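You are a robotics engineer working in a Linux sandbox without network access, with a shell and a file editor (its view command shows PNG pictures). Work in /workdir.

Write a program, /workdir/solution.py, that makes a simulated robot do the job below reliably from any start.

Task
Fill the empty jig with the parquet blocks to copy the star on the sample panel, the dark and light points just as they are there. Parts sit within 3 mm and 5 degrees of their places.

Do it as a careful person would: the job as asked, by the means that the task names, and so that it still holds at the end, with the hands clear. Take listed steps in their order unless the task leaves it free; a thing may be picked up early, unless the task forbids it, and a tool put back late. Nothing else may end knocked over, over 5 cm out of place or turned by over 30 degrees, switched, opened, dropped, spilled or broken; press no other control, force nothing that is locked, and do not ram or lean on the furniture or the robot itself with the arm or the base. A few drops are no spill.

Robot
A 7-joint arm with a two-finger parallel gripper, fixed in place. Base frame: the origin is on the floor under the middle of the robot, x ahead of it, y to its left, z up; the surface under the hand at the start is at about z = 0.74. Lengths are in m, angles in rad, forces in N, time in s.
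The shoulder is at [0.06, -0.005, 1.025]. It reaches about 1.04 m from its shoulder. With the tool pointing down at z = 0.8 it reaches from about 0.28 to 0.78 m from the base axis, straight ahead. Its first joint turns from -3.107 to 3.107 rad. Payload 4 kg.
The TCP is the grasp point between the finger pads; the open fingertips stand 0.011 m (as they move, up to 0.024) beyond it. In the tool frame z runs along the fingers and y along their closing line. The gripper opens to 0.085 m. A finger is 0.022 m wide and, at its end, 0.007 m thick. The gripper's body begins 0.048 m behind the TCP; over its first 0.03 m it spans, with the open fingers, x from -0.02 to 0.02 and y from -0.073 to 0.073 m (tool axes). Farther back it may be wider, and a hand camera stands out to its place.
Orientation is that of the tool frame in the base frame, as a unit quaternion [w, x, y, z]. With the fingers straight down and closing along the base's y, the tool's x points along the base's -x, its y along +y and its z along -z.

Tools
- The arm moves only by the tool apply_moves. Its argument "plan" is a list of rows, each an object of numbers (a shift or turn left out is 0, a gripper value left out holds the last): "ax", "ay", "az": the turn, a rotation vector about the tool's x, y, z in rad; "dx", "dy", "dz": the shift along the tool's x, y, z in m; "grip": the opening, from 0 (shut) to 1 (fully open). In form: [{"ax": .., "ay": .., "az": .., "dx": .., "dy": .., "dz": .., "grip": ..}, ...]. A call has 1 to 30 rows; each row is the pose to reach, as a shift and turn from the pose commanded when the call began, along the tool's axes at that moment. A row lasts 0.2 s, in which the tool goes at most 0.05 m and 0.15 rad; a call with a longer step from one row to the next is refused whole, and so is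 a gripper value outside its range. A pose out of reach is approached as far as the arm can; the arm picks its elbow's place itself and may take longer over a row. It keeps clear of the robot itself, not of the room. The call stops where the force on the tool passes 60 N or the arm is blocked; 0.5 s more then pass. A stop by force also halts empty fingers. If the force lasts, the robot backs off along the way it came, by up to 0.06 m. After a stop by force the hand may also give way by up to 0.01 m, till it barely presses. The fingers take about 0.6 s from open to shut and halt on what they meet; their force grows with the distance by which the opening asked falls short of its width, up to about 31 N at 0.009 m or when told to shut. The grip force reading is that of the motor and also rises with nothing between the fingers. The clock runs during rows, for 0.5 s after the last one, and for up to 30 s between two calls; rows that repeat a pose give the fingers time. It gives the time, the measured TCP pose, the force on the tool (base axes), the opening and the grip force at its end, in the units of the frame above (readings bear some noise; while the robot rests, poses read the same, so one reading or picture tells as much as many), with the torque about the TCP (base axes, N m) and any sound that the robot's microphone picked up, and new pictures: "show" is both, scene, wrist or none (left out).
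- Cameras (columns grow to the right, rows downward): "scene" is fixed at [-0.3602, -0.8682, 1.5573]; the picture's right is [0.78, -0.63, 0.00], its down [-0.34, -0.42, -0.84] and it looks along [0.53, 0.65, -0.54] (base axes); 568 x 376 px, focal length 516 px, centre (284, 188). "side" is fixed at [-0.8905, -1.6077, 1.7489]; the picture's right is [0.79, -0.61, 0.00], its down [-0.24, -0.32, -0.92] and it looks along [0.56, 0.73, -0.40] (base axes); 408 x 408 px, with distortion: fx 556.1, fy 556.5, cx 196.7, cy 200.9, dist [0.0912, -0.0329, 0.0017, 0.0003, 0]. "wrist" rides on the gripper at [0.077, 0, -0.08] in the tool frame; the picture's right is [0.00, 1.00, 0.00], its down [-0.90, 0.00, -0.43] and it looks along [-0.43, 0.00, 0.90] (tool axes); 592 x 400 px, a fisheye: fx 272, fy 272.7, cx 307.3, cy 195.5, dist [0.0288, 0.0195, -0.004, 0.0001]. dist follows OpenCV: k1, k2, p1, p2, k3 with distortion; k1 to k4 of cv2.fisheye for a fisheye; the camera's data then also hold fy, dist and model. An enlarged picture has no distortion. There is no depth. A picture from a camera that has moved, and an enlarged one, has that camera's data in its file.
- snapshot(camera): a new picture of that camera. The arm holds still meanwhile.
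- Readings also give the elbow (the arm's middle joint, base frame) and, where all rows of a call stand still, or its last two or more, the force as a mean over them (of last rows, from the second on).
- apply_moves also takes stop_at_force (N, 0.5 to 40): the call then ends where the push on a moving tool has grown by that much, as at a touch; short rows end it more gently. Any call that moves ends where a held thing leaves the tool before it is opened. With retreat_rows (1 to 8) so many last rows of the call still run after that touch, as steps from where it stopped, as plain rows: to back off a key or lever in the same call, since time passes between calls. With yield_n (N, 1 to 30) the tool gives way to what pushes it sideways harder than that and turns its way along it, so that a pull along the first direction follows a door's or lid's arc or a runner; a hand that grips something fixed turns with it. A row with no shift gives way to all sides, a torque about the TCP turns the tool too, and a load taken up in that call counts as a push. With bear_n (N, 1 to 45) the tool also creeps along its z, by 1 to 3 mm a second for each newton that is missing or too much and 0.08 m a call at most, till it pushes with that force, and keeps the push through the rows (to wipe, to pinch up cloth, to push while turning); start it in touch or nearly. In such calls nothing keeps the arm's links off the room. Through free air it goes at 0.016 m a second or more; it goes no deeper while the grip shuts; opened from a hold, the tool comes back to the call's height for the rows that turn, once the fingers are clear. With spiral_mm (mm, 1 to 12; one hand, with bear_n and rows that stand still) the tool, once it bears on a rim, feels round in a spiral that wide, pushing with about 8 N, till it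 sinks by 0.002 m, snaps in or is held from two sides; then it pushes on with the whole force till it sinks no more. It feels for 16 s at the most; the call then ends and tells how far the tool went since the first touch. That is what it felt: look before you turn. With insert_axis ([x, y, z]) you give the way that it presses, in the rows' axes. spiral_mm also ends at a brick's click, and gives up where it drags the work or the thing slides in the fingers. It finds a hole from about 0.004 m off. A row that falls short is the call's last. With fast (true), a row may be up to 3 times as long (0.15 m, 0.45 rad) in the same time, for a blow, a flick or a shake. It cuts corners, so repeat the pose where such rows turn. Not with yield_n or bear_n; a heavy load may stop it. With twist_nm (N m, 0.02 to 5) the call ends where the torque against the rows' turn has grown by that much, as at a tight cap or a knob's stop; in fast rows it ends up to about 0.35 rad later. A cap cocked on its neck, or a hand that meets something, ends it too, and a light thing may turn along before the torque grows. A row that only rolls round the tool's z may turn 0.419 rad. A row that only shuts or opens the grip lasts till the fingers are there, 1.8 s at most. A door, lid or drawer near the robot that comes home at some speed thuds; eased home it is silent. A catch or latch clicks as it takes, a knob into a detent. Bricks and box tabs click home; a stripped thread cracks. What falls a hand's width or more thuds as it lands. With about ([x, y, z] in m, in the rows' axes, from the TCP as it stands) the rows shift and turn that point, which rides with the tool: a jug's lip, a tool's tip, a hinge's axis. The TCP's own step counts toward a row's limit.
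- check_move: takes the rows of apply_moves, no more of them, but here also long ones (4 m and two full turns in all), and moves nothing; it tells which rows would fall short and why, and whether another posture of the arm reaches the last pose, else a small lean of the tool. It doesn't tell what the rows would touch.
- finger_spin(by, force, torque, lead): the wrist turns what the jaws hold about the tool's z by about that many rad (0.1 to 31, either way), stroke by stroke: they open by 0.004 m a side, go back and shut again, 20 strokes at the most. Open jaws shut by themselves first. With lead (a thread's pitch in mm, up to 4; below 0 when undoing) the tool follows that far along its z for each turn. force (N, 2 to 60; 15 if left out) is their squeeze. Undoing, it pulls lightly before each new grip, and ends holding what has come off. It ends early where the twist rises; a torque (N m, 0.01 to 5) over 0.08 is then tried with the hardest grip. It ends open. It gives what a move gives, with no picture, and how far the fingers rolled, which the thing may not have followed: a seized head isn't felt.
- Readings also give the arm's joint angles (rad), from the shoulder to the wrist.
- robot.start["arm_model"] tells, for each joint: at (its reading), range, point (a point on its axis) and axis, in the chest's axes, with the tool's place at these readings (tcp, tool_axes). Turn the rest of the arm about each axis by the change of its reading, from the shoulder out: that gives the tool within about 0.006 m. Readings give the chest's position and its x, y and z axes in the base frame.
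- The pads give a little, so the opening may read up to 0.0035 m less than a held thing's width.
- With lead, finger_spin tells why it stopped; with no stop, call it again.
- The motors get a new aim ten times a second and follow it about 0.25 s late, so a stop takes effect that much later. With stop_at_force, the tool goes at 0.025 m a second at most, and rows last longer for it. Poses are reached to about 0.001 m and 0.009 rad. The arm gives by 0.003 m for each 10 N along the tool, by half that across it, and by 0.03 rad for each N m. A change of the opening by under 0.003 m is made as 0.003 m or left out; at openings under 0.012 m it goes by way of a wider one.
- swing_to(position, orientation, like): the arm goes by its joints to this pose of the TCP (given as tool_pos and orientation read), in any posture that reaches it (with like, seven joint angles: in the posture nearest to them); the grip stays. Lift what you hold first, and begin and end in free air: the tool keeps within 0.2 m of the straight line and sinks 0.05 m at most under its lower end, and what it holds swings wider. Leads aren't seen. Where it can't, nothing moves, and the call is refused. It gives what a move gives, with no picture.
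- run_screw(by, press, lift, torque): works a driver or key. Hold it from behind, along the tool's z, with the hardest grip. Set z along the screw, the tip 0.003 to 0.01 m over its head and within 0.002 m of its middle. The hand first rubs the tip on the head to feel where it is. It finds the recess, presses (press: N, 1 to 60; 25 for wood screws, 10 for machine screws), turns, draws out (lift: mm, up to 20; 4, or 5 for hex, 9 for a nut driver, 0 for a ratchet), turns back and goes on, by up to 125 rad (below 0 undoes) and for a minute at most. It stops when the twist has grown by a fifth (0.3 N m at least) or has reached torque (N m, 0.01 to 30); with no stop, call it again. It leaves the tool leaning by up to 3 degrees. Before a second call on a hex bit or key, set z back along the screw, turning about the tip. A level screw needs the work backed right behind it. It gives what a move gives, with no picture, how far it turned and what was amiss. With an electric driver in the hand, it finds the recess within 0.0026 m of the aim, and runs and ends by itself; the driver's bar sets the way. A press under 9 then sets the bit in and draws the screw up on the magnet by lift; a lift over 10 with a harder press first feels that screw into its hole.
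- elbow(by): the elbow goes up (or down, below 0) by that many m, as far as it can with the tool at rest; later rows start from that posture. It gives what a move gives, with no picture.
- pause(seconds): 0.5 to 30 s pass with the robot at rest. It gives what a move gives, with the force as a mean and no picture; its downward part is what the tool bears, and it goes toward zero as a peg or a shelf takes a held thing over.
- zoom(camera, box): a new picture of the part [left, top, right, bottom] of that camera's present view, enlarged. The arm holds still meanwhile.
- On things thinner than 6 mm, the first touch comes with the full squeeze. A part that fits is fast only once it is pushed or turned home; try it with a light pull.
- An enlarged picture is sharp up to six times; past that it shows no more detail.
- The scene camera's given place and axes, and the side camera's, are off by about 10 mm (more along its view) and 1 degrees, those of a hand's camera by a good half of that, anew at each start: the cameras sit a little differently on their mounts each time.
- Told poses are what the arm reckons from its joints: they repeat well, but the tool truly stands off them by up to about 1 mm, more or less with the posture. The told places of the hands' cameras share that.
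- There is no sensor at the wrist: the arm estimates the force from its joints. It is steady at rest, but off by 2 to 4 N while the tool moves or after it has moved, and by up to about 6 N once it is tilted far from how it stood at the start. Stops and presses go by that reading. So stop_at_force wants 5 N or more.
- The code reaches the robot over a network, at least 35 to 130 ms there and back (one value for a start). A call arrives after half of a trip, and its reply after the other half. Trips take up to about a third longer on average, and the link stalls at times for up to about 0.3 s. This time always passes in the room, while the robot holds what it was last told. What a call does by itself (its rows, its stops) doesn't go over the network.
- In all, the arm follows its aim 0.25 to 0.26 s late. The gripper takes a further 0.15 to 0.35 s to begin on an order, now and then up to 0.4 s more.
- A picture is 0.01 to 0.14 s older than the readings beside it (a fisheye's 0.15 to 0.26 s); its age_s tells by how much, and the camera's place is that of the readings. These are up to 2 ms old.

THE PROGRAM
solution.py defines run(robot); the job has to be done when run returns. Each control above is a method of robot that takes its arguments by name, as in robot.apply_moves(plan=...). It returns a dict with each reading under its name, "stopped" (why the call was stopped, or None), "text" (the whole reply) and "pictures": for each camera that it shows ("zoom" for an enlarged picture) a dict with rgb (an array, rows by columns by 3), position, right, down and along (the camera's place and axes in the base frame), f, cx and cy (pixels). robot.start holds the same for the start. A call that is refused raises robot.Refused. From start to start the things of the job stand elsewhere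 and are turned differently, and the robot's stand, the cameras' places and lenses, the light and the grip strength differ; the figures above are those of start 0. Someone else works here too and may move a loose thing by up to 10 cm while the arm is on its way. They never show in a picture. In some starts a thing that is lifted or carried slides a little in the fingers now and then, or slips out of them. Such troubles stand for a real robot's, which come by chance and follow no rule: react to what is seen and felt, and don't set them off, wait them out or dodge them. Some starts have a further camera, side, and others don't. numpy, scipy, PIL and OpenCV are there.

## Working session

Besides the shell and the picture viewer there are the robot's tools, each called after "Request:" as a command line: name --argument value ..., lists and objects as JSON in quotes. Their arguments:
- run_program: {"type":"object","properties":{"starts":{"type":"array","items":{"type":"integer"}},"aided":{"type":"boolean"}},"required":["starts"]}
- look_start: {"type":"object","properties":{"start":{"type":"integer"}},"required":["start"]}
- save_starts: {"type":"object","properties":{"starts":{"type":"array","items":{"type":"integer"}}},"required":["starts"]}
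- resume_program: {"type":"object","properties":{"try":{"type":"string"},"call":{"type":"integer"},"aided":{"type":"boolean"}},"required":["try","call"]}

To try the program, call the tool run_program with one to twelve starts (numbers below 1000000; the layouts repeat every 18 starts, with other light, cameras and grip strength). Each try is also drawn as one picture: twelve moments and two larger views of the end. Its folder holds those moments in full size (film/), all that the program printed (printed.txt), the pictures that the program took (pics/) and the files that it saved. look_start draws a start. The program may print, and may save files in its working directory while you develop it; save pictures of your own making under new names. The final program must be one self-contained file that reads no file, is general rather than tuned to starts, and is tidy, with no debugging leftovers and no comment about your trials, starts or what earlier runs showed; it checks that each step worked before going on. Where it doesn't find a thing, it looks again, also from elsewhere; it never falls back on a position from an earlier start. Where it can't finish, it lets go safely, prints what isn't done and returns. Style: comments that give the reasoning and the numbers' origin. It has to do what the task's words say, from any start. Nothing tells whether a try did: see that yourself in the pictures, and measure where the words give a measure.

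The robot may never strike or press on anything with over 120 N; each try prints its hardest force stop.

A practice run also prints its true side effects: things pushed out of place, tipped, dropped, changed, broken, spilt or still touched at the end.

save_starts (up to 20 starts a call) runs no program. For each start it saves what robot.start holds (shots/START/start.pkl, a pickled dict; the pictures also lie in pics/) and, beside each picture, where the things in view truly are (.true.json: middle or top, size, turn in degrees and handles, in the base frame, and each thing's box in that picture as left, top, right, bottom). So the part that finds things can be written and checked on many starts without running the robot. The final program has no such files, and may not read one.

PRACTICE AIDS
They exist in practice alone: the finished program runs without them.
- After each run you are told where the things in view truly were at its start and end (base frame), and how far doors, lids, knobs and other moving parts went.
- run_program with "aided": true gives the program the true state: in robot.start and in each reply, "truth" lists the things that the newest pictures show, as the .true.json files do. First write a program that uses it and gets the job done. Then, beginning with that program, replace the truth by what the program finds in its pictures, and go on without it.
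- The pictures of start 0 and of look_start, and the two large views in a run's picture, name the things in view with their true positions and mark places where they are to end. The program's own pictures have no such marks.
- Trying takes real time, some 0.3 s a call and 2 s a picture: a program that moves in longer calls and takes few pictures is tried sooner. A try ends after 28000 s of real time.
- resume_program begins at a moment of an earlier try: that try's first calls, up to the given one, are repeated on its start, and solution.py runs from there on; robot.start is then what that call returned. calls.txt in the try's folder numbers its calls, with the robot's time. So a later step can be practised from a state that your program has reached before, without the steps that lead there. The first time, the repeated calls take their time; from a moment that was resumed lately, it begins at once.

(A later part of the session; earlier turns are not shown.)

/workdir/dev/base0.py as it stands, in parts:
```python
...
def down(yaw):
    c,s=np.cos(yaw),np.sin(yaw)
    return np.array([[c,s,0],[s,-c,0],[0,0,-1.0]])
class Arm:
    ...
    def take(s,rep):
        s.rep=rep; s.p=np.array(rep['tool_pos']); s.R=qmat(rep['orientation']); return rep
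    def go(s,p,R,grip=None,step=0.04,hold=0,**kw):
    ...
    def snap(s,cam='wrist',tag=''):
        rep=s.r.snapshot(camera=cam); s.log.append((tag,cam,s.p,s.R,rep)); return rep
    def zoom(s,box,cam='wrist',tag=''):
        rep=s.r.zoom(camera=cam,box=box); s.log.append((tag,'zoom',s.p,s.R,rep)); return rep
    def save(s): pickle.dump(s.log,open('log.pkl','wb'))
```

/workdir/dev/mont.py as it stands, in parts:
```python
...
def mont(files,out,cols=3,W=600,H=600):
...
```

```bash
cd /workdir; cut -c1-140 runs/004_start0/printed.txt | head -56; ls -la --time-style=full-iso runs/004_start0
```

```text
go [ 0.44 -0.1   1.05] err mm [-0.5  0.4  0.2] deg [-0.11  0.2   0.1 ] None q [-0.009, 0.209, 0.312, 1.614, -0.063, 1.33, -1.763] F [-1.1, 1
go [0.44 0.02 0.9 ] err mm [ 1.6 -0.1 -0.3] deg [ 0.08 -0.24  0.16] None q [0.147, 0.356, 0.129, 1.948, -0.063, 0.838, -1.552] F [-1.2, 1.8,
1 {'dx': 0} {} err [-0.1  0.   0.2] [ 0.08 -0.08 -0.16] [-1.1, 1.6, 1.3] 4.5 [0.145, 0.354, 0.129, 1.951, -0.066, 0.836, -1.55]
1 {'dx': 0} {} err [ 0.  -0.1  0.3] [ 0.08 -0.08 -0.16] [-1.1, 1.5, 1.4] 5.2 [0.145, 0.354, 0.129, 1.951, -0.066, 0.836, -1.55]
1 {'dx': 0} {} err [ 0.  -0.1  0.2] [ 0.08 -0.08 -0.16] [-1.1, 1.6, 1.4] 5.9 [0.145, 0.354, 0.129, 1.95, -0.066, 0.836, -1.55]
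6 {'dx': 0} {} err [ 0.  -0.1  0.2] [ 0.08 -0.08 -0.16] [-1.0, 1.5, 1.3] 7.7 [0.145, 0.354, 0.129, 1.95, -0.066, 0.836, -1.55]
6 {'dx': 0} {} err [ 0.  -0.1  0.2] [ 0.08 -0.08 -0.16] [-1.1, 1.5, 1.3] 9.4 [0.145, 0.354, 0.129, 1.95, -0.066, 0.836, -1.55]
1 {'dx': 0.0002} {} err [-0.   0.1  0.2] [ 0.08 -0.08 -0.16] [-1.1, 1.6, 1.4] 10.2 [0.145, 0.354, 0.129, 1.95, -0.066, 0.836, -1.55]
1 {'dx': 0.0002} {} err [-0.   0.3  0.2] [ 0.08 -0.08 -0.16] [-1.0, 1.5, 1.4] 10.9 [0.145, 0.354, 0.129, 1.951, -0.066, 0.836, -1.55]
1 {'dx': 0.0002} {} err [-0.   0.5  0.2] [ 0.08 -0.08 -0.16] [-1.0, 1.5, 1.3] 11.6 [0.145, 0.354, 0.129, 1.951, -0.066, 0.836, -1.55]
1 {'dx': 0.0002} {} err [-0.   0.7  0.2] [ 0.08 -0.08 -0.16] [-1.1, 1.6, 1.3] 12.4 [0.145, 0.354, 0.129, 1.951, -0.066, 0.836, -1.55]
1 {'dx': 0.0002} {} err [-0.8  0.1  0.3] [ 0.08 -0.08 -0.16] [-1.0, 3.1, 0.9] 13.1 [0.143, 0.353, 0.129, 1.953, -0.066, 0.836, -1.546]
1 {'dx': 0.0002} {} err [-0.7  0.4  0.4] [ 0.08 -0.08 -0.16] [-1.0, 3.0, 0.9] 13.9 [0.143, 0.353, 0.129, 1.953, -0.066, 0.836, -1.548]
1 {'dx': -0.0005} {} err [-0.1  0.5  0.2] [ 0.08 -0.08 -0.16] [-1.8, 2.1, 0.3] 14.6 [0.145, 0.354, 0.129, 1.95, -0.066, 0.836, -1.55]
1 {'dx': -0.0005} {} err [ 0.3 -0.   0.4] [ 0.08 -0.08 -0.16] [-1.4, 2.0, 0.3] 15.3 [0.145, 0.353, 0.129, 1.95, -0.066, 0.836, -1.55]
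1 {'dx': -0.0005} {} err [ 0.2 -0.2  0.1] [ 0.08 -0.08 -0.16] [-1.4, 1.7, 0.1] 16.1 [0.145, 0.354, 0.129, 1.95, -0.066, 0.836, -1.55]
1 {'dx': -0.0005} {} err [-0.6 -0.1  0.4] [ 0.08 -0.08 -0.16] [-0.7, 1.4, -0.1] 16.8 [0.147, 0.353, 0.129, 1.951, -0.065, 0.836, -1.552]
1 {'dx': -0.0005} {} err [0.2 0.4 0.3] [ 0.08 -0.08 -0.08] [0.1, 1.5, 0.0] 17.6 [0.148, 0.354, 0.129, 1.95, -0.065, 0.836, -1.553]
1 {'dx': -0.0005} {} err [ 0.11 -0.2   0.2 ] [ 0.08 -0.08 -0.16] [0.1, 1.4, 0.0] 18.3 [0.148, 0.354, 0.129, 1.95, -0.066, 0.836, -1.553]
4 {'dx': -0.0005} {} err [-0.19  0.5   0.1 ] [ 0.08 -0.08 -0.16] [0.7, 0.8, 0.9] 19.7 [0.152, 0.354, 0.129, 1.95, -0.065, 0.836, -1.559]
4 {'dx': -0.0005} {} err [-0.19  0.    0.1 ] [ 0.08 -0.08 -0.16] [0.7, 0.9, 0.9] 21.0 [0.152, 0.354, 0.129, 1.95, -0.065, 0.836, -1.559]
4 {'dx': -0.0005} {} err [-0.19 -0.5   0.1 ] [ 0.08 -0.08 -0.16] [0.7, 0.9, 0.9] 22.4 [0.152, 0.354, 0.129, 1.95, -0.065, 0.836, -1.559]
4 {'dx': -0.0005} {} err [-0.39  0.5   0.29] [ 0.08 -0.08 -0.16] [-0.4, 0.7, 0.1] 23.7 [0.155, 0.354, 0.129, 1.95, -0.065, 0.836, -1.562]
1 {'dz': 0.002} {} err [-0.5   0.5   0.09] [ 0.08 -0.08 -0.16] [-0.4, 0.1, 0.3] 24.4 [0.155, 0.358, 0.127, 1.953, -0.066, 0.831, -1.56]
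1 {'dz': 0.002} {} err [-0.21  0.39 -0.41] [ 0.08 -0.08 -0.16] [0.1, 0.9, 0.9] 25.2 [0.155, 0.363, 0.127, 1.957, -0.066, 0.822, -1.56]
1 {'dz': 0.002} {} err [-0.41  0.39  0.79] [ 0.08 -0.08 -0.16] [0.2, 1.0, 0.3] 25.9 [0.155, 0.363, 0.127, 1.958, -0.068, 0.819, -1.56]
1 {'dz': 0.002} {} err [-0.32  0.59  0.39] [ 0.08 -0.08 -0.16] [-0.9, 0.4, 0.7] 26.7 [0.154, 0.368, 0.127, 1.962, -0.068, 0.812, -1.559]
1 {'dz': 0.002} {} err [-0.43  0.49  0.49] [ 0.16  0.   -0.16] [-1.9, 1.6, 0.7] 27.4 [0.154, 0.372, 0.127, 1.965, -0.07, 0.805, -1.559]
1 {'dz': 0.002} {} err [-0.64  0.58  0.09] [ 0.16  0.   -0.16] [-0.6, 1.8, 0.4] 28.1 [0.154, 0.375, 0.127, 1.967, -0.07, 0.799, -1.557]
1 {'dz': 0.005} {} err [0.54 0.08 0.39] [ 0.08 -0.08 -0.16] [-0.1, 3.3, 1.4] 28.9 [0.152, 0.386, 0.126, 1.972, -0.073, 0.784, -1.553]
1 {'dz': 0.005} {} err [-0.78  0.27  0.39] [ 0.08 -0.08 -0.16] [0.9, 1.8, 0.9] 29.6 [0.15, 0.393, 0.126, 1.981, -0.075, 0.766, -1.552]
1 {'dz': 0.005} {} err [-0.    0.06  0.19] [ 0.08 -0.08 -0.16] [-1.4, 0.6, 0.3] 30.5 [0.15, 0.403, 0.124, 1.986, -0.077, 0.752, -1.55]
1 {'dz': 0.005} {} err [-0.12  0.05 -0.31] [ 0.16  0.   -0.16] [-0.9, 2.8, 0.5] 31.2 [0.148, 0.414, 0.124, 1.993, -0.08, 0.735, -1.546]
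4 {'dz': 0.005} {} err [-0.15 -0.15 -0.11] [ 0.08 -0.08 -0.16] [-0.1, 2.6, -0.4] 32.6 [0.148, 0.422, 0.122, 2.0, -0.082, 0.719, -1.545]
4 {'dz': 0.005} {} err [-0.17 -0.06  0.39] [ 0.08 -0.08 -0.16] [-1.2, 1.1, 0.2] 33.9 [0.147, 0.433, 0.122, 2.005, -0.086, 0.703, -1.541]
4 {'dz': 0.005} {} err [-0.19 -0.17  0.39] [ 0.08 -0.08 -0.16] [-0.9, 1.2, 0.2] 35.2 [0.145, 0.442, 0.12, 2.011, -0.087, 0.688, -1.539]
4 {'dz': 0.005} {} err [-0.61  0.53  0.19] [ 0.08 -0.08 -0.16] [-0.5, 1.4, 0.7] 36.6 [0.147, 0.452, 0.12, 2.018, -0.091, 0.672, -1.538]
1 {'dz': -0.02} {} err [-0.72  0.45  0.09] [ 0.08 -0.08 -0.08] [-0.2, 2.0, 0.2] 37.3 [0.154, 0.412, 0.127, 1.997, -0.082, 0.733, -1.546]
1 {'dz': 0.02} {} err [-0.11  0.13 -0.31] [ 0.16  0.   -0.16] [-1.0, 1.6, 0.4] 38.1 [0.147, 0.454, 0.124, 2.016, -0.093, 0.672, -1.534]
1 {'dz': -0.02} {} err [-0.92  0.25  0.49] [ 0.08 -0.08 -0.08] [-0.6, 2.3, -0.2] 38.8 [0.155, 0.412, 0.131, 1.995, -0.084, 0.735, -1.543]
1 {'dz': 0.02} {} err [-0.31  0.53  0.19] [ 0.16  0.   -0.16] [-0.7, 1.6, -0.3] 39.6 [0.152, 0.454, 0.127, 2.016, -0.096, 0.674, -1.534]
1 {'dz': -0.02} {} err [-0.72  0.65  0.69] [ 0.08 -0.08 -0.08] [0.0, 0.3, -0.1] 40.3 [0.159, 0.41, 0.134, 1.995, -0.086, 0.735, -1.541]
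1 {'dz': 0.02} {} err [-0.41 -0.17  0.19] [ 0.16  0.   -0.16] [-0.7, 1.7, -0.1] 41.1 [0.152, 0.454, 0.131, 2.016, -0.098, 0.674, -1.529]
1 {'dz': -0.02} {} err [-0.92 -0.15 -0.11] [ 0.08 -0.08 -0.08] [-0.9, 0.7, 0.2] 41.8 [0.161, 0.412, 0.14, 1.997, -0.089, 0.733, -1.538]
1 {'dz': 0.02} {'stop_at_force': 8} err [ 0.09  0.03 -0.11] [ 0.16  0.   -0.16] [-0.5, 2.0, -0.6] 43.2 [0.155, 0.454, 0.134, 2.016, -0.099, 
1 {'dz': -0.02} {} err [-0.62  0.35  0.29] [ 0.08 -0.08 -0.16] [-1.4, 1.0, 0.5] 43.9 [0.164, 0.412, 0.143, 1.995, -0.091, 0.735, -1.536]
1 {'dz': 0.02} {'stop_at_force': 8} err [-0.41 -0.47  0.59] [ 0.08 -0.08 -0.16] [-1.0, 1.7, -0.3] 45.2 [0.138, 0.452, 0.112, 2.016, -0.084, 
1 {'dz': -0.02} {} err [-0.22 -0.05  0.19] [ 0.08 -0.08 -0.16] [0.1, 1.5, -1.1] 46.0 [0.147, 0.412, 0.12, 1.995, -0.077, 0.733, -1.55]
1 {'dz': 0.02} {'stop_at_force': 8} err [-0.41  0.53 -0.31] [ 0.16  0.   -0.16] [-0.2, 0.5, -0.3] 47.3 [0.143, 0.454, 0.115, 2.018, -0.087, 
1 {'az': 0.003} {} err [-0.31  0.43 -0.01] [ 0.08 -0.08  0.01] [-0.3, 0.5, -0.3] 48.1 [0.143, 0.452, 0.115, 2.018, -0.087, 0.67, -1.541]
1 {'az': 0.003} {} err [-0.31  0.43  0.09] [ 0.08 -0.08 -0.3 ] [0.2, 1.3, -0.4] 48.8 [0.145, 0.452, 0.119, 2.018, -0.089, 0.67, -1.548]
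1 {'az': 0.003} {} err [-0.31  0.43  0.09] [ 0.08 -0.08 -0.13] [0.2, 1.2, -0.4] 49.5 [0.145, 0.452, 0.119, 2.018, -0.089, 0.67, -1.548]
1 {'az': 0.003} {} err [-0.31  0.33  0.09] [ 0.08 -0.08 -0.28] [0.3, 1.5, -0.2] 50.3 [0.147, 0.452, 0.119, 2.018, -0.091, 0.67, -1.553]
1 {'az': -0.006} {} err [-0.31  0.43  0.09] [ 0.08 -0.08 -0.3 ] [-0.5, 1.3, -0.1] 51.0 [0.145, 0.452, 0.119, 2.018, -0.089, 0.672, -1.548]
1 {'az': -0.006} {} err [-0.31  0.43  0.09] [ 0.08 -0.08  0.  ] [-0.7, 1.4, 0.5] 51.8 [0.143, 0.452, 0.115, 2.018, -0.087, 0.672, -1.541]
1 {'az': -0.006} {} err [-0.31  0.43  0.09] [ 0.08 -0.08 -0.51] [-0.7, 1.4, 0.5] 52.5 [0.143, 0.452, 0.115, 2.018, -0.087, 0.672, -1.541]
total 15140
drwxr-xr-x 4 agent agent     4096 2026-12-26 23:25:02.244402581 +0000 .
drwxr-xr-x 5 agent agent     4096 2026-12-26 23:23:07.784407721 +0000 ..
-rw-r--r-- 1 agent agent     1752 1970-01-01 00:00:00.000000000 +0000 calls.txt
drwxr-xr-x 2 agent agent     4096 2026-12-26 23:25:02.232402581 +0000 film
-rw-r--r-- 1 agent agent  1356318 1970-01-01 00:00:00.000000000 +0000 film.png
-rw-r--r-- 1 agent agent 14104148 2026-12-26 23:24:52.640403012 +0000 log.pkl
drwxr-xr-x 2 agent agent     4096 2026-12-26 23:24:52.605593469 +0000 pics
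-rw-r--r-- 1 agent agent     9567 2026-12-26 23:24:49.668403145 +0000 printed.txt
-rw-r--r-- 1 agent agent     3065 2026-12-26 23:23:07.789487637 +0000 solution.py
```

```bash
cd /workdir; cat > dev/ba0.py <<'E'
import sys,pickle,numpy as np,cv2
from scipy.spatial.transform import Rotation as Rot
from scipy.optimize import least_squares
from scipy.ndimage import map_coordinates, gaussian_filter1d
sys.path.insert(0,'dev'); from mont import mont
log=pickle.load(open(sys.argv[1]+'/log.pkl','rb'))
V=[e[4]['pictures']['zoom'] for e in log if e[1]=='zoom']
def proj(v,x,P):
    A=np.array([v['right'],v['down'],v['along']]).T
    pos=v['position']+A@x[0:3]; A=A@Rot.from_rotvec(x[3:6]).as_matrix()
    Q=(P-pos)@A
    return Q[:,:2]/Q[:,2:]*v['f']*(1+x[6])+[v['cx']-0.5,v['cy']-0.5]
# x: 0-5 mount, 6 f, 7,8,9 jig pose, 10 outer half, 11 inner half, 12 top z, 13 floor z
def model(x,t):
    out=[]
    for k in range(4):
        a=x[9]+k*np.pi/2; n=np.array([np.cos(a),np.sin(a),0]); e=np.array([-n[1],n[0],0]); c=np.array([x[7],x[8],0])
        for h,z in ((x[10],x[12]),(x[11],x[12]),(x[11],x[13])):
            out.append(c+n*h+np.outer(t*h,e)+[0,0,z])
    return out
x=np.array([0,0,0,0,0,0,0,0.45,0.015,0,0.104,0.089,0.761,0.749])
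t=np.linspace(-.85,.85,30)
def measure(x,rng,kinds):
    M=[]
    for vi,v in enumerate(V):
        g=cv2.GaussianBlur(v['rgb'].astype(np.float32),(0,0),0.7)
        for ei,P in enumerate(model(x,t)):
            if ei%3 not in kinds: continue
            u=proj(v,x,P); d=u[-1]-u[0]; d/=np.linalg.norm(d); n=np.array([-d[1],d[0]])
            c=proj(v,x,np.array([[x[7],x[8],x[12]]]))[0]
            if (u[15]-c)@n<0: n=-n
            s=np.arange(-rng,rng+.01,.25)
            S=u[:,None]+s[None,:,None]*n
            ch=g[:,:,0] if ei%3<2 else g[:,:,0]-g[:,:,2]
            if ei%3==1: ch=g[:,:,1]
            pr=map_coordinates(ch,[S[...,1],S[...,0]],order=3 if rng<5 else 1)
            gr=gaussian_filter1d(pr,2,order=1,axis=1)*(-1 if ei%3==0 else 1)
            j=gr.argmax(1)
            for i in range(len(t)):
                if S[i].min()>1 and S[i].max()<590 and 0<j[i]<len(s)-1 and gr[i,j[i]]>0.7:
                    a,b,c_=gr[i,j[i]-1:j[i]+2]; o=s[j[i]]+.25*.5*(a-c_)/(a-2*b+c_)
                    M.append((vi,ei,i,*n,n@u[i]+o))
    return np.array(M)
def res(x,M):
    mod=np.array(model(x,t)); r=np.zeros(len(M))
    for vi,v in enumerate(V):
        m=M[:,0]==vi
        u=proj(v,x,mod[M[m,1].astype(int),M[m,2].astype(int)])
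        r[m]=(u*M[m,3:5]).sum(1)-M[m,5]
    return r
for rng,kinds,free in [(40,[0],[0,1,2,3,4,5,7,8,9]),(15,[0],[0,1,2,3,4,5,7,8,9,10]),(6,[0],[0,1,2,3,4,5,7,8,9,10]),(5,[0,1,2],[0,1,2,3,4,5,7,8,9,10,11,13]),(3,[0,1,2],[0,1,2,3,4,5,7,8,9,10,11,13]),(3,[0,1,2],[0,1,2,3,4,5,6,7,8,9,10,11,13])]:
    M=measure(x,rng,kinds)
    def f(y):
        z=x.copy(); z[free]=y; return res(z,M)
    s=least_squares(f,x[free],loss='cauchy',f_scale=max(0.5,rng/8),x_scale=0.001); x[free]=s.x
    print(rng,len(M),np.median(abs(s.fun)).round(3),np.round(x*1000,2))
r=res(x,M)
for vi in range(len(V)): print([round(float(np.median(r[(M[:,0]==vi)&(M[:,1]==e)])),2) if ((M[:,0]==vi)&(M[:,1]==e)).any() else None for e in range(12)])
ims=[]
for v in V[:6]:
    im=v['rgb'][:,:,::-1].copy()
    for P in model(x,t):
        for u in proj(v,x,P): cv2.circle(im,tuple(np.round(u).astype(int)),0,(255,0,0),1)
    ims.append(im)
mont(ims,'view/m.png',3,592,592)
E
python3 dev/ba0.py runs/004_start0
```

```text
40 957 0.45 [  5.5    0.93   4.65  -4.54   9.62  -7.6    0.   463.37   9.64  -6.48
 104.    89.   761.   749.  ]
15 955 0.425 [  5.43   0.92   3.3   -5.53  10.04  -7.03   0.   463.48   9.44  -7.25
 104.63  89.   761.   749.  ]
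6 948 0.385 [ 4.9600e+00  7.3000e-01  3.3200e+00 -6.1800e+00  1.1900e+01 -7.9300e+00
  0.0000e+00  4.6341e+02  9.4800e+00 -5.7800e+00  1.0463e+02  8.9000e+01
  7.6100e+02  7.4900e+02]
5 2859 0.364 [  4.9    0.89   3.7   -5.68  12.64 -10.43   0.   463.38   9.45  -3.13
 104.45  89.66 761.   751.48]
3 2855 0.351 [  4.74   0.81   3.84  -5.91  13.16 -10.26   0.   463.33   9.46  -3.14
 104.39  89.61 761.   751.46]
3 2855 0.344 [  4.79   0.86   3.82  -6.01  13.23 -11.1   -3.83 463.42   9.43  -2.27
 104.76  89.94 761.   751.43]
[1.67, 1.7, 1.4, 0.5, 1.12, 0.75, -0.46, -0.37, -1.07, 0.52, 0.18, -0.03]
[0.02, 0.31, -0.07, -0.5, 0.04, -0.38, -0.57, -0.42, -0.19, 0.32, 0.11, -0.13]
[-0.91, -0.8, -1.51, -0.75, -0.13, -0.64, 0.91, 1.12, 0.64, 1.44, 1.15, 0.57]
[-1.13, -1.09, -1.71, -0.22, 0.27, -0.15, -0.02, 0.23, 0.0, -0.54, -0.77, -0.42]
[0.13, -0.02, -0.18, 0.15, 0.38, -0.02, 0.09, 0.21, 0.07, 0.03, -0.26, 0.13]
[0.3, 0.38, 0.05, -0.14, 0.14, -0.02, -0.04, -0.06, -0.38, 0.25, 0.19, 0.31]
[-1.08, -0.86, -1.27, 0.18, 0.83, 0.38, 1.51, 1.55, 1.79, -0.23, -0.3, 0.06]
[0.04, 0.0, 0.1, 0.12, 0.14, -0.19, -0.13, -0.23, -0.09, -0.11, -0.28, 0.34]
```

View /workdir/view/m.png

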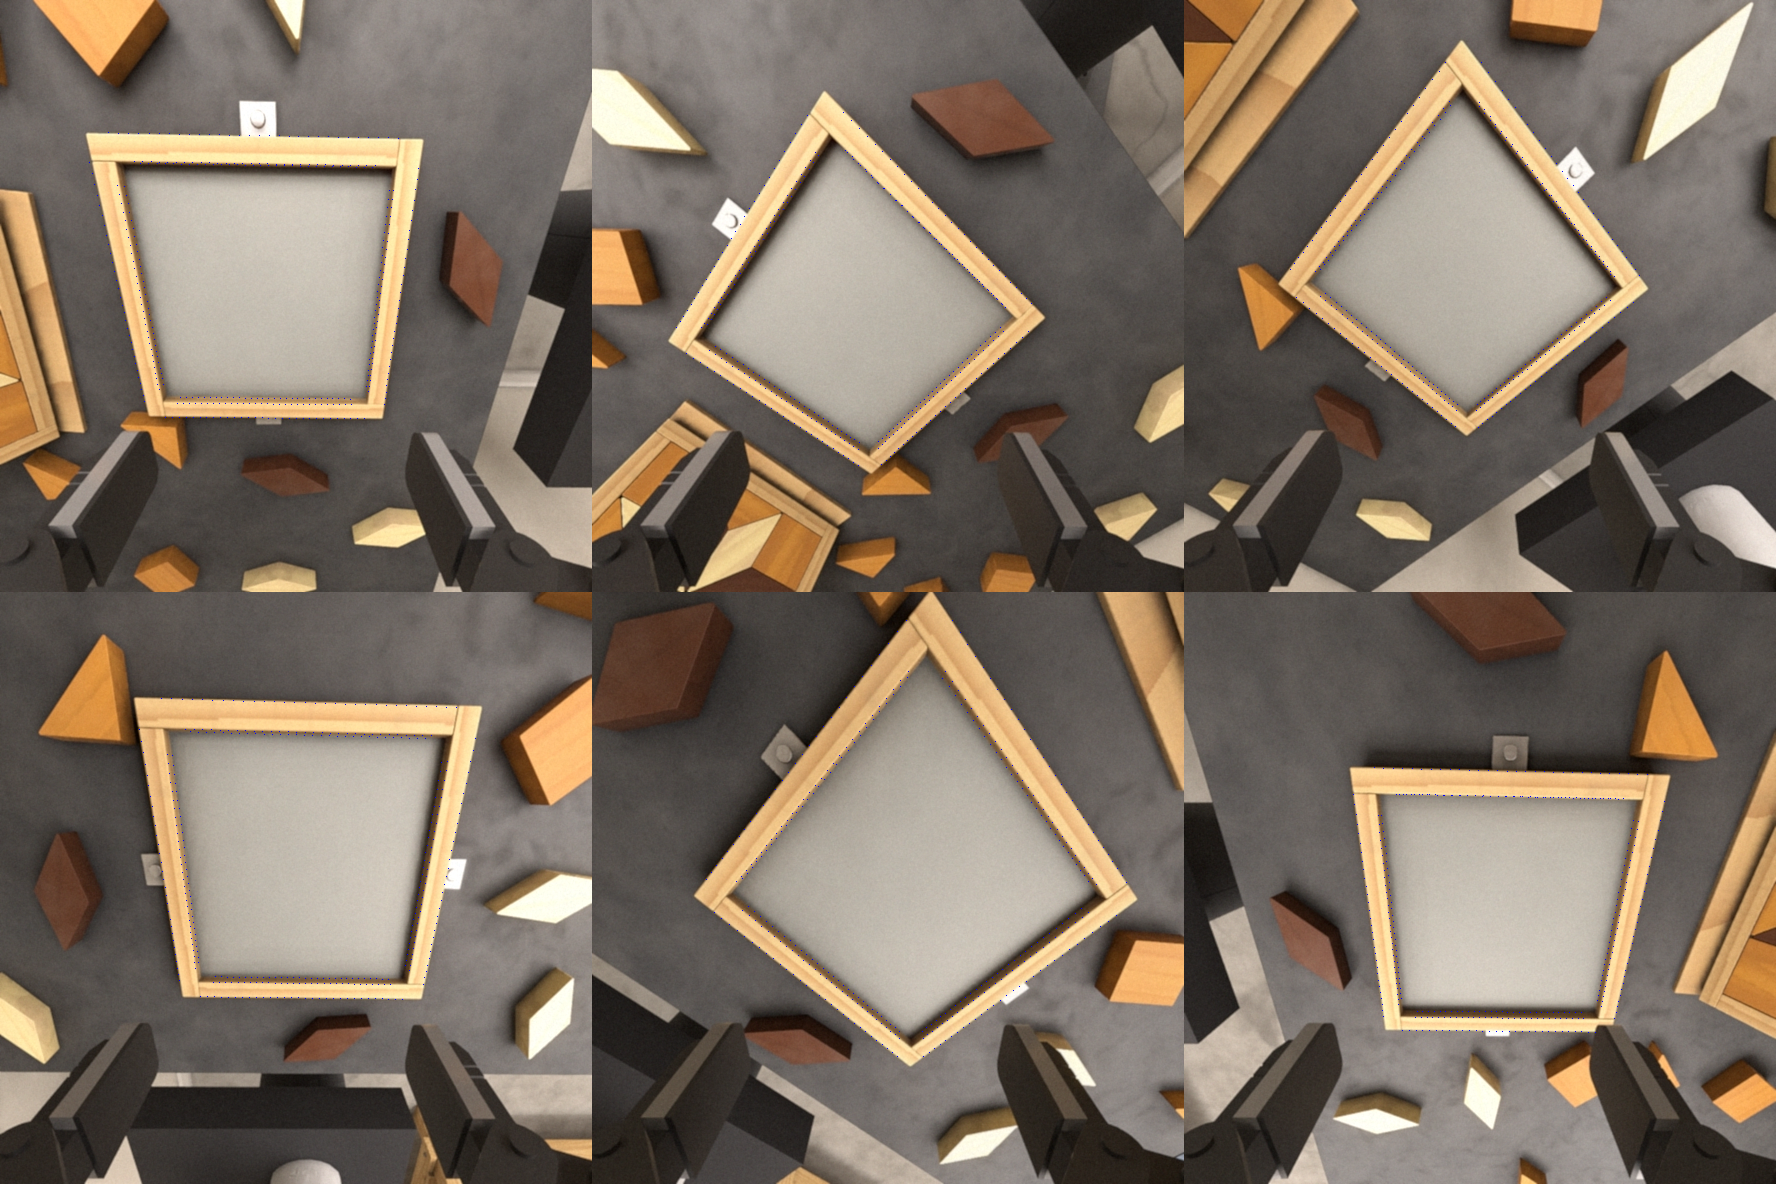

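```bash
cd /workdir; cat dev/base0.py > solution.py; cat >> solution.py <<'E'
def tip(w): return 0.011+np.sqrt(0.0575**2-(w/2-0.0055)**2)-0.044
def run(robot):
    a=Arm(robot)
    a.go([0.44,-0.1,1.05],down(np.radians(-120)))
    # easel views
    for p,yaw in [([0.60,-0.05,1.03],-140),([0.55,-0.12,1.03],-100),([0.55,0.2,1.05],-30),([0.55,0.2,1.05],70),([0.55,0.1,1.05],150)]:
        a.go(p,down(np.radians(yaw))); a.snap(tag='easel'); a.zoom([110,0,500,330],tag='easel')
    a.go([0.45,0,1.0],down(np.radians(40)))
    # fingertip height on the jig floor and on the table
    for xy,g in (([0.46,0.01],0.42),([0.46,0.01],1.0),([0.40,-0.30],0.42)):
        R=down(0); a.go([*a.p[:2],0.85],a.R); a.go([*xy,0.85],R,grip=g); a.go([*xy,0.78],R,hold=2)
        a.go([*xy,0.745],R,step=0.0015,stop_at_force=6); print(a.rep['text'].replace('\n',' | '))
        r=robot.pause(seconds=0.6); print(r['tool_pos'],r['force'])
        a.take(r); a.snap(tag='touch')
        a.go([*xy,0.85],R)
    B=[('sq',[0.549,-0.157],41+90,0.051,[0.5275,-0.054],90),('tri',[0.632,-0.158],169,0.035,[0.534,0.01],0),('maple',[0.449,-0.183],-165+22.5,0.036,[0.44,-0.03],0),('walnut',[0.413,-0.415],-118+22.5,0.036,[0.42,0.05],0)]
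    for name,xy,ax,w,to,ax2 in B:
        yaw=(ax+90+90)%180-90
        a.go([*a.p[:2],0.86],a.R,grip=1.0)
        for dy in (0,-70):
            R=down(np.radians(yaw+dy)); a.go(np.array([*xy,0.83])-R[:,0]*0.06,R); a.zoom([200,0,415,215],tag=name+'_top')
        R=down(np.radians(yaw)); a.go([*xy,0.84],R,grip=(w+0.016)/0.085); a.snap(tag=name+'_pre')
        z=0.762-0.007+tip(w)
        a.go([*xy,z],R,stop_at_force=10); a.zoom([190,130,425,330],tag=name+'_down')
        a.take(robot.apply_moves(plan=[dict(grip=(w-0.01)/0.085)])); print(name,a.rep['width'],a.rep['finger_force'],a.rep['force'])
        a.zoom([190,130,425,330],tag=name+'_shut')
        a.go([*xy,z+0.05],R); a.zoom([190,130,425,330],tag=name+'_held')
        R=down(np.radians((ax2+180)%180-90))
        a.go([*to,z+0.05],R); a.snap(tag=name+'_over'); a.zoom([190,130,425,330],tag=name+'_over')
        a.go([*to,z+0.008],R,stop_at_force=6,step=0.002); print(a.rep['text'].replace('\n',' | '))
        a.take(robot.apply_moves(plan=[dict(grip=(w+0.008)/0.085)]))
        a.go([*to,z+0.06],R); a.snap(tag=name+'_after')
    R=down(0); a.go([0.42,0.01,0.87],R,grip=1); a.zoom([130,0,480,320],tag='end')
    a.save()
E
```

```text
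(no output)
```

Request:
run_program --starts '[0]'

```text
start 0: the program ran to its end; ended at 145 s after 120 calls; force stops 0; side effects: none; picture: runs/005_start0/film.png
truly, at the start (base frame, m): walnut diamond middle [0.446, 0.192, 0.751], turned 77.0 degrees; maple diamond middle [0.449, -0.183, 0.751], turned -165.0 degrees; walnut diamond middle [0.413, -0.415, 0.751], turned -118.0 degrees; maple diamond middle [0.326, 0.269, 0.751], turned -74.0 degrees; walnut diamond middle [0.306, -0.013, 0.751], turned -153.0 degrees; maple diamond middle [0.336, -0.217, 0.751], turned -96.0 degrees; walnut diamond middle [0.302, -0.412, 0.751], turned 7.0 degrees; maple diamond middle [0.455, 0.367, 0.751], turned 92.0 degrees; oak triangle middle [0.559, 0.138, 0.751], turned 43.0 degrees; oak triangle middle [0.632, -0.158, 0.751], turned 169.0 degrees; oak triangle middle [0.68, 0.203, 0.751], turned -126.0 degrees; oak triangle middle [0.517, -0.342, 0.751], turned -179.0 degrees; oak square middle [0.694, 0.317, 0.751], turned -23.0 degrees; oak square middle [0.549, -0.157, 0.751], turned 41.0 degrees; oak square middle [0.593, 0.352, 0.751], turned -149.0 degrees; oak square middle [0.727, -0.18, 0.751], turned 142.0 degrees
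truly, at the end (base frame, m): walnut diamond middle [0.446, 0.192, 0.751], turned 77.0 degrees; maple diamond middle [0.44, -0.03, 0.763], turned 157.0 degrees; walnut diamond middle [0.42, 0.051, 0.763], turned 158.0 degrees; maple diamond middle [0.326, 0.269, 0.751], turned -74.0 degrees; walnut diamond middle [0.306, -0.013, 0.751], turned -153.0 degrees; maple diamond middle [0.336, -0.217, 0.751], turned -96.0 degrees; walnut diamond middle [0.302, -0.412, 0.751], turned 7.0 degrees; maple diamond middle [0.455, 0.367, 0.751], turned 92.0 degrees; oak triangle middle [0.559, 0.138, 0.751], turned 43.0 degrees; oak triangle middle [0.534, 0.012, 0.763], turned 0.0 degrees; oak triangle middle [0.68, 0.203, 0.751], turned -126.0 degrees; oak triangle middle [0.517, -0.342, 0.751], turned -179.0 degrees; oak square middle [0.694, 0.317, 0.751], turned -23.0 degrees; oak square middle [0.523, -0.052, 0.763], turned 3.0 degrees; oak square middle [0.593, 0.352, 0.751], turned -149.0 degrees; oak square middle [0.727, -0.18, 0.751], turned 142.0 degrees
.044 t 117.8
go [ 0.4402 -0.0294  0.86  ] err mm [-0.5 -0.5 -0.1] deg [ 0.32  0.32 -0.16] None q [0.243, 0.449, 0.436, 2.009, -0.276, 0.742, -1.206] F [-0.5, 1.6, 0.6] w 0.0852 t 119.3
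go [ 0.3533 -0.4092  0.83  ] err mm [ 0.72 -0.75  0.5 ] deg [ 0.23 -0.01  0.23] None q [-1.094, 0.714, -0.23, 1.592, 0.195, 0.864, 0.696] F [0.1, 0.7, 0.3] w 0.0852 t 122.1
go [ 0.398  -0.3569  0.83  ] err mm [ 0.22  1.21 -0.8 ] deg [-0.37 -0.29 -0.28] None q [-0.749, 0.667, 0.099, 1.667, -0.086, 0.805, -0.436] F [-0.8, 1.4, -0.5] w 0.0852 t 124.5
go [ 0.413 -0.415  0.84 ] err mm [-0.2 -0.4 -0.1] deg [-0.11  0.12  0.34] None q [-0.99, 0.771, -0.216, 1.424, 0.185, 0.967, 0.637] F [-0.6, 1.4, -0.6] w 0.0524 t 126.9
go [ 0.413  -0.415   0.7781] err mm [0.5  0.1  0.48] deg [-0.1   0.23 -0.34] None q [-0.974, 0.862, -0.19, 1.47, 0.199, 0.831, 0.613] F [-0.6, 2.3, 0.6] w 0.0524 t 129.9
walnut 0.036 26.9 [-0.4, 1.7, 0.2]
go [ 0.413  -0.415   0.8281] err mm [ 0.2   0.7  -0.52] deg [ 0.1  -0.23  0.34] None q [-0.988, 0.785, -0.209, 1.442, 0.182, 0.932, 0.639] F [0.2, 1.5, -0.1] w 0.036 t 132.2
go [0.42   0.05   0.8281] err mm [ 2.1  -0.5  -0.72] deg [-0.32  0.16  0.16] None q [0.309, 0.478, 0.23, 2.086, -0.178, 0.6, -1.522] F [-2.4, 2.2, -1.7] w 0.036 t 135.2
go [0.42   0.05   0.7861] err mm [-0.3   0.3   4.58] deg [ 0.08  0.08 -0.32] stopped in row 21: the force on the tool changed by as much as was asked; the commanded pose now lies on the row's line, as far along as the tool got q [0.257, 0.56, 0.166, 2.126, -0.199, 0.471, -1.513] F [-1.6, 1.9, 0.9] w 0.036 t 140.1
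t: 140.1 | tool_pos: [0.4197, 0.0503, 0.7907] | orientation: [0.0, -0.705, 0.709, 0.001] | force: [-1.6, 1.9, 0.9] | torque: [-0.16, -0.09, 0.05] | width: 0.036 | finger_force: 26.9 | joint angles: [0.257, 0.56, 0.166, 2.126, -0.199, 0.471, -1.513] | elbow: [0.2781, 0.0518, 1.381] | joints allow a turn about the tool's z of: [2.443, -5.934] | chest position: [0.0003, 0.0001, 1.0249] | chest axes: [[1.0, 0.0, 0.0], [0.0, 1.0, 0.0], [0.0, 0.0, 1.0]] | stopped in row 21: the force on the tool changed by as much as was asked; the commanded pose now lies on the row's line, as far along as the tool got
go [0.42   0.05   0.8381] err mm [0.   0.1  0.18] deg [ 0.08 -0.08 -0.4 ] None q [0.293, 0.447, 0.213, 2.086, -0.161, 0.621, -1.546] F [-0.3, 2.3, 0.1] w 0.044 t 142.2
go [0.42 0.01 0.87] err mm [ 0.9 -0.6 -0.6] deg [0.   0.   0.34] None q [-0.126, 0.387, -0.194, 2.044, 0.112, 0.721, -0.131] F [-0.5, 2.0, 0.7] w 0.0852 t 145.2
```

```bash
cd /workdir; grep -v "^go" runs/005_start0/printed.txt | cut -c1-170; grep "^go" runs/005_start0/printed.txt | grep -v None | cut -c1-120; cat > dev/logm.py <<'E'
import sys,pickle,cv2,re
sys.path.insert(0,'dev'); from mont import mont
log=pickle.load(open(sys.argv[1]+'/log.pkl','rb'))
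ims=[]
for i,(tag,cam,p,R,rep) in enumerate(log):
    if re.search(sys.argv[4],tag+':'+cam):
        im=list(rep['pictures'].values())[0]['rgb'][:,:,::-1].copy(); cv2.putText(im,f'{i} {tag}',(5,20),0,0.7,(0,255,0),2); ims.append(im)
W,H=map(int,sys.argv[3].split('x'))
mont(ims,'view/m.png',int(sys.argv[2]),W,H)
E
python3 dev/logm.py runs/005_start0 4 480x480 '(top|shut|held|over):zoom|end'
```

```text
t: 23.8 | tool_pos: [0.4602, 0.0092, 0.7747] | orientation: [0.002, 1.0, 0.002, -0.002] | force: [-1.2, 1.1, 0.4] | torque: [-0.01, -0.13, 0.27] | width: 0.0356 | finger_
[0.4602, 0.0092, 0.7747] [-1.2, 1.1, -0.1]
t: 33.2 | tool_pos: [0.4605, 0.0102, 0.7624] | orientation: [0.0, 1.0, -0.002, 0.0] | force: [-0.9, 1.8, 1.0] | torque: [-0.12, -0.06, -0.08] | width: 0.0852 | finger_for
[0.4605, 0.0101, 0.7624] [-1.0, 1.7, 0.8]
t: 45.0 | tool_pos: [0.3998, -0.3, 0.7625] | orientation: [0.001, 1.0, 0.0, 0.002] | force: [-1.2, 2.5, 1.1] | torque: [-0.05, -0.04, 0.24] | width: 0.0364 | finger_force
[0.3999, -0.3002, 0.7626] [-1.1, 2.3, 0.6]
sq 0.0512 28.0 [0.0, 2.1, 0.5]
t: 66.9 | tool_pos: [0.5269, -0.0543, 0.7977] | orientation: [-0.001, 1.0, -0.002, 0.002] | force: [-1.9, 2.3, 2.0] | torque: [-0.22, -0.18, 0.18] | width: 0.0512 | finge
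tri 0.0356 28.3 [0.6, 2.3, -0.2]
t: 93.0 | tool_pos: [0.5339, 0.0098, 0.7906] | orientation: [0.001, -0.705, 0.709, 0.0] | force: [-0.1, 1.4, 1.6] | torque: [-0.1, 0.27, 0.13] | width: 0.0356 | finger_fo
maple 0.036 29.0 [-2.2, 1.6, -0.1]
t: 115.3 | tool_pos: [0.4398, -0.0301, 0.79] | orientation: [0.002, -0.706, 0.708, -0.001] | force: [-0.8, 2.9, 0.8] | torque: [-0.14, 0.04, 0.06] | width: 0.036 | finger
walnut 0.036 26.9 [-0.4, 1.7, 0.2]
t: 140.1 | tool_pos: [0.4197, 0.0503, 0.7907] | orientation: [0.0, -0.705, 0.709, 0.001] | force: [-1.6, 1.9, 0.9] | torque: [-0.16, -0.09, 0.05] | width: 0.036 | finger_
go [0.46  0.01  0.745] err mm [ 0.2 -0.8 29.7] deg [-0.23  0.23  0.23] stopped in row 7: the force on the tool changed b
go [0.46  0.01  0.745] err mm [ 0.5  0.2 17.4] deg [ 0.    0.   -0.23] stopped in row 16: the force on the tool changed 
go [ 0.4   -0.3    0.745] err mm [-0.2  0.  17.5] deg [-0.11 -0.23  0.  ] stopped in row 15: the force on the tool chang
go [ 0.5275 -0.054   0.7839] err mm [-0.6  -0.3  13.79] deg [ 0.11 -0.23 -0.23] stopped in row 17: the force on the tool
go [0.534  0.01   0.7862] err mm [-0.1  -0.2   4.37] deg [ 0.08 -0.08 -0.32] stopped in row 21: the force on the tool ch
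go [ 0.44   -0.03    0.7861] err mm [-0.2  -0.1   3.88] deg [ 0.08 -0.24 -0.16] stopped in row 21: the force on the tool
go [0.42   0.05   0.7861] err mm [-0.3   0.3   4.58] deg [ 0.08  0.08 -0.32] stopped in row 21: the force on the tool ch
```

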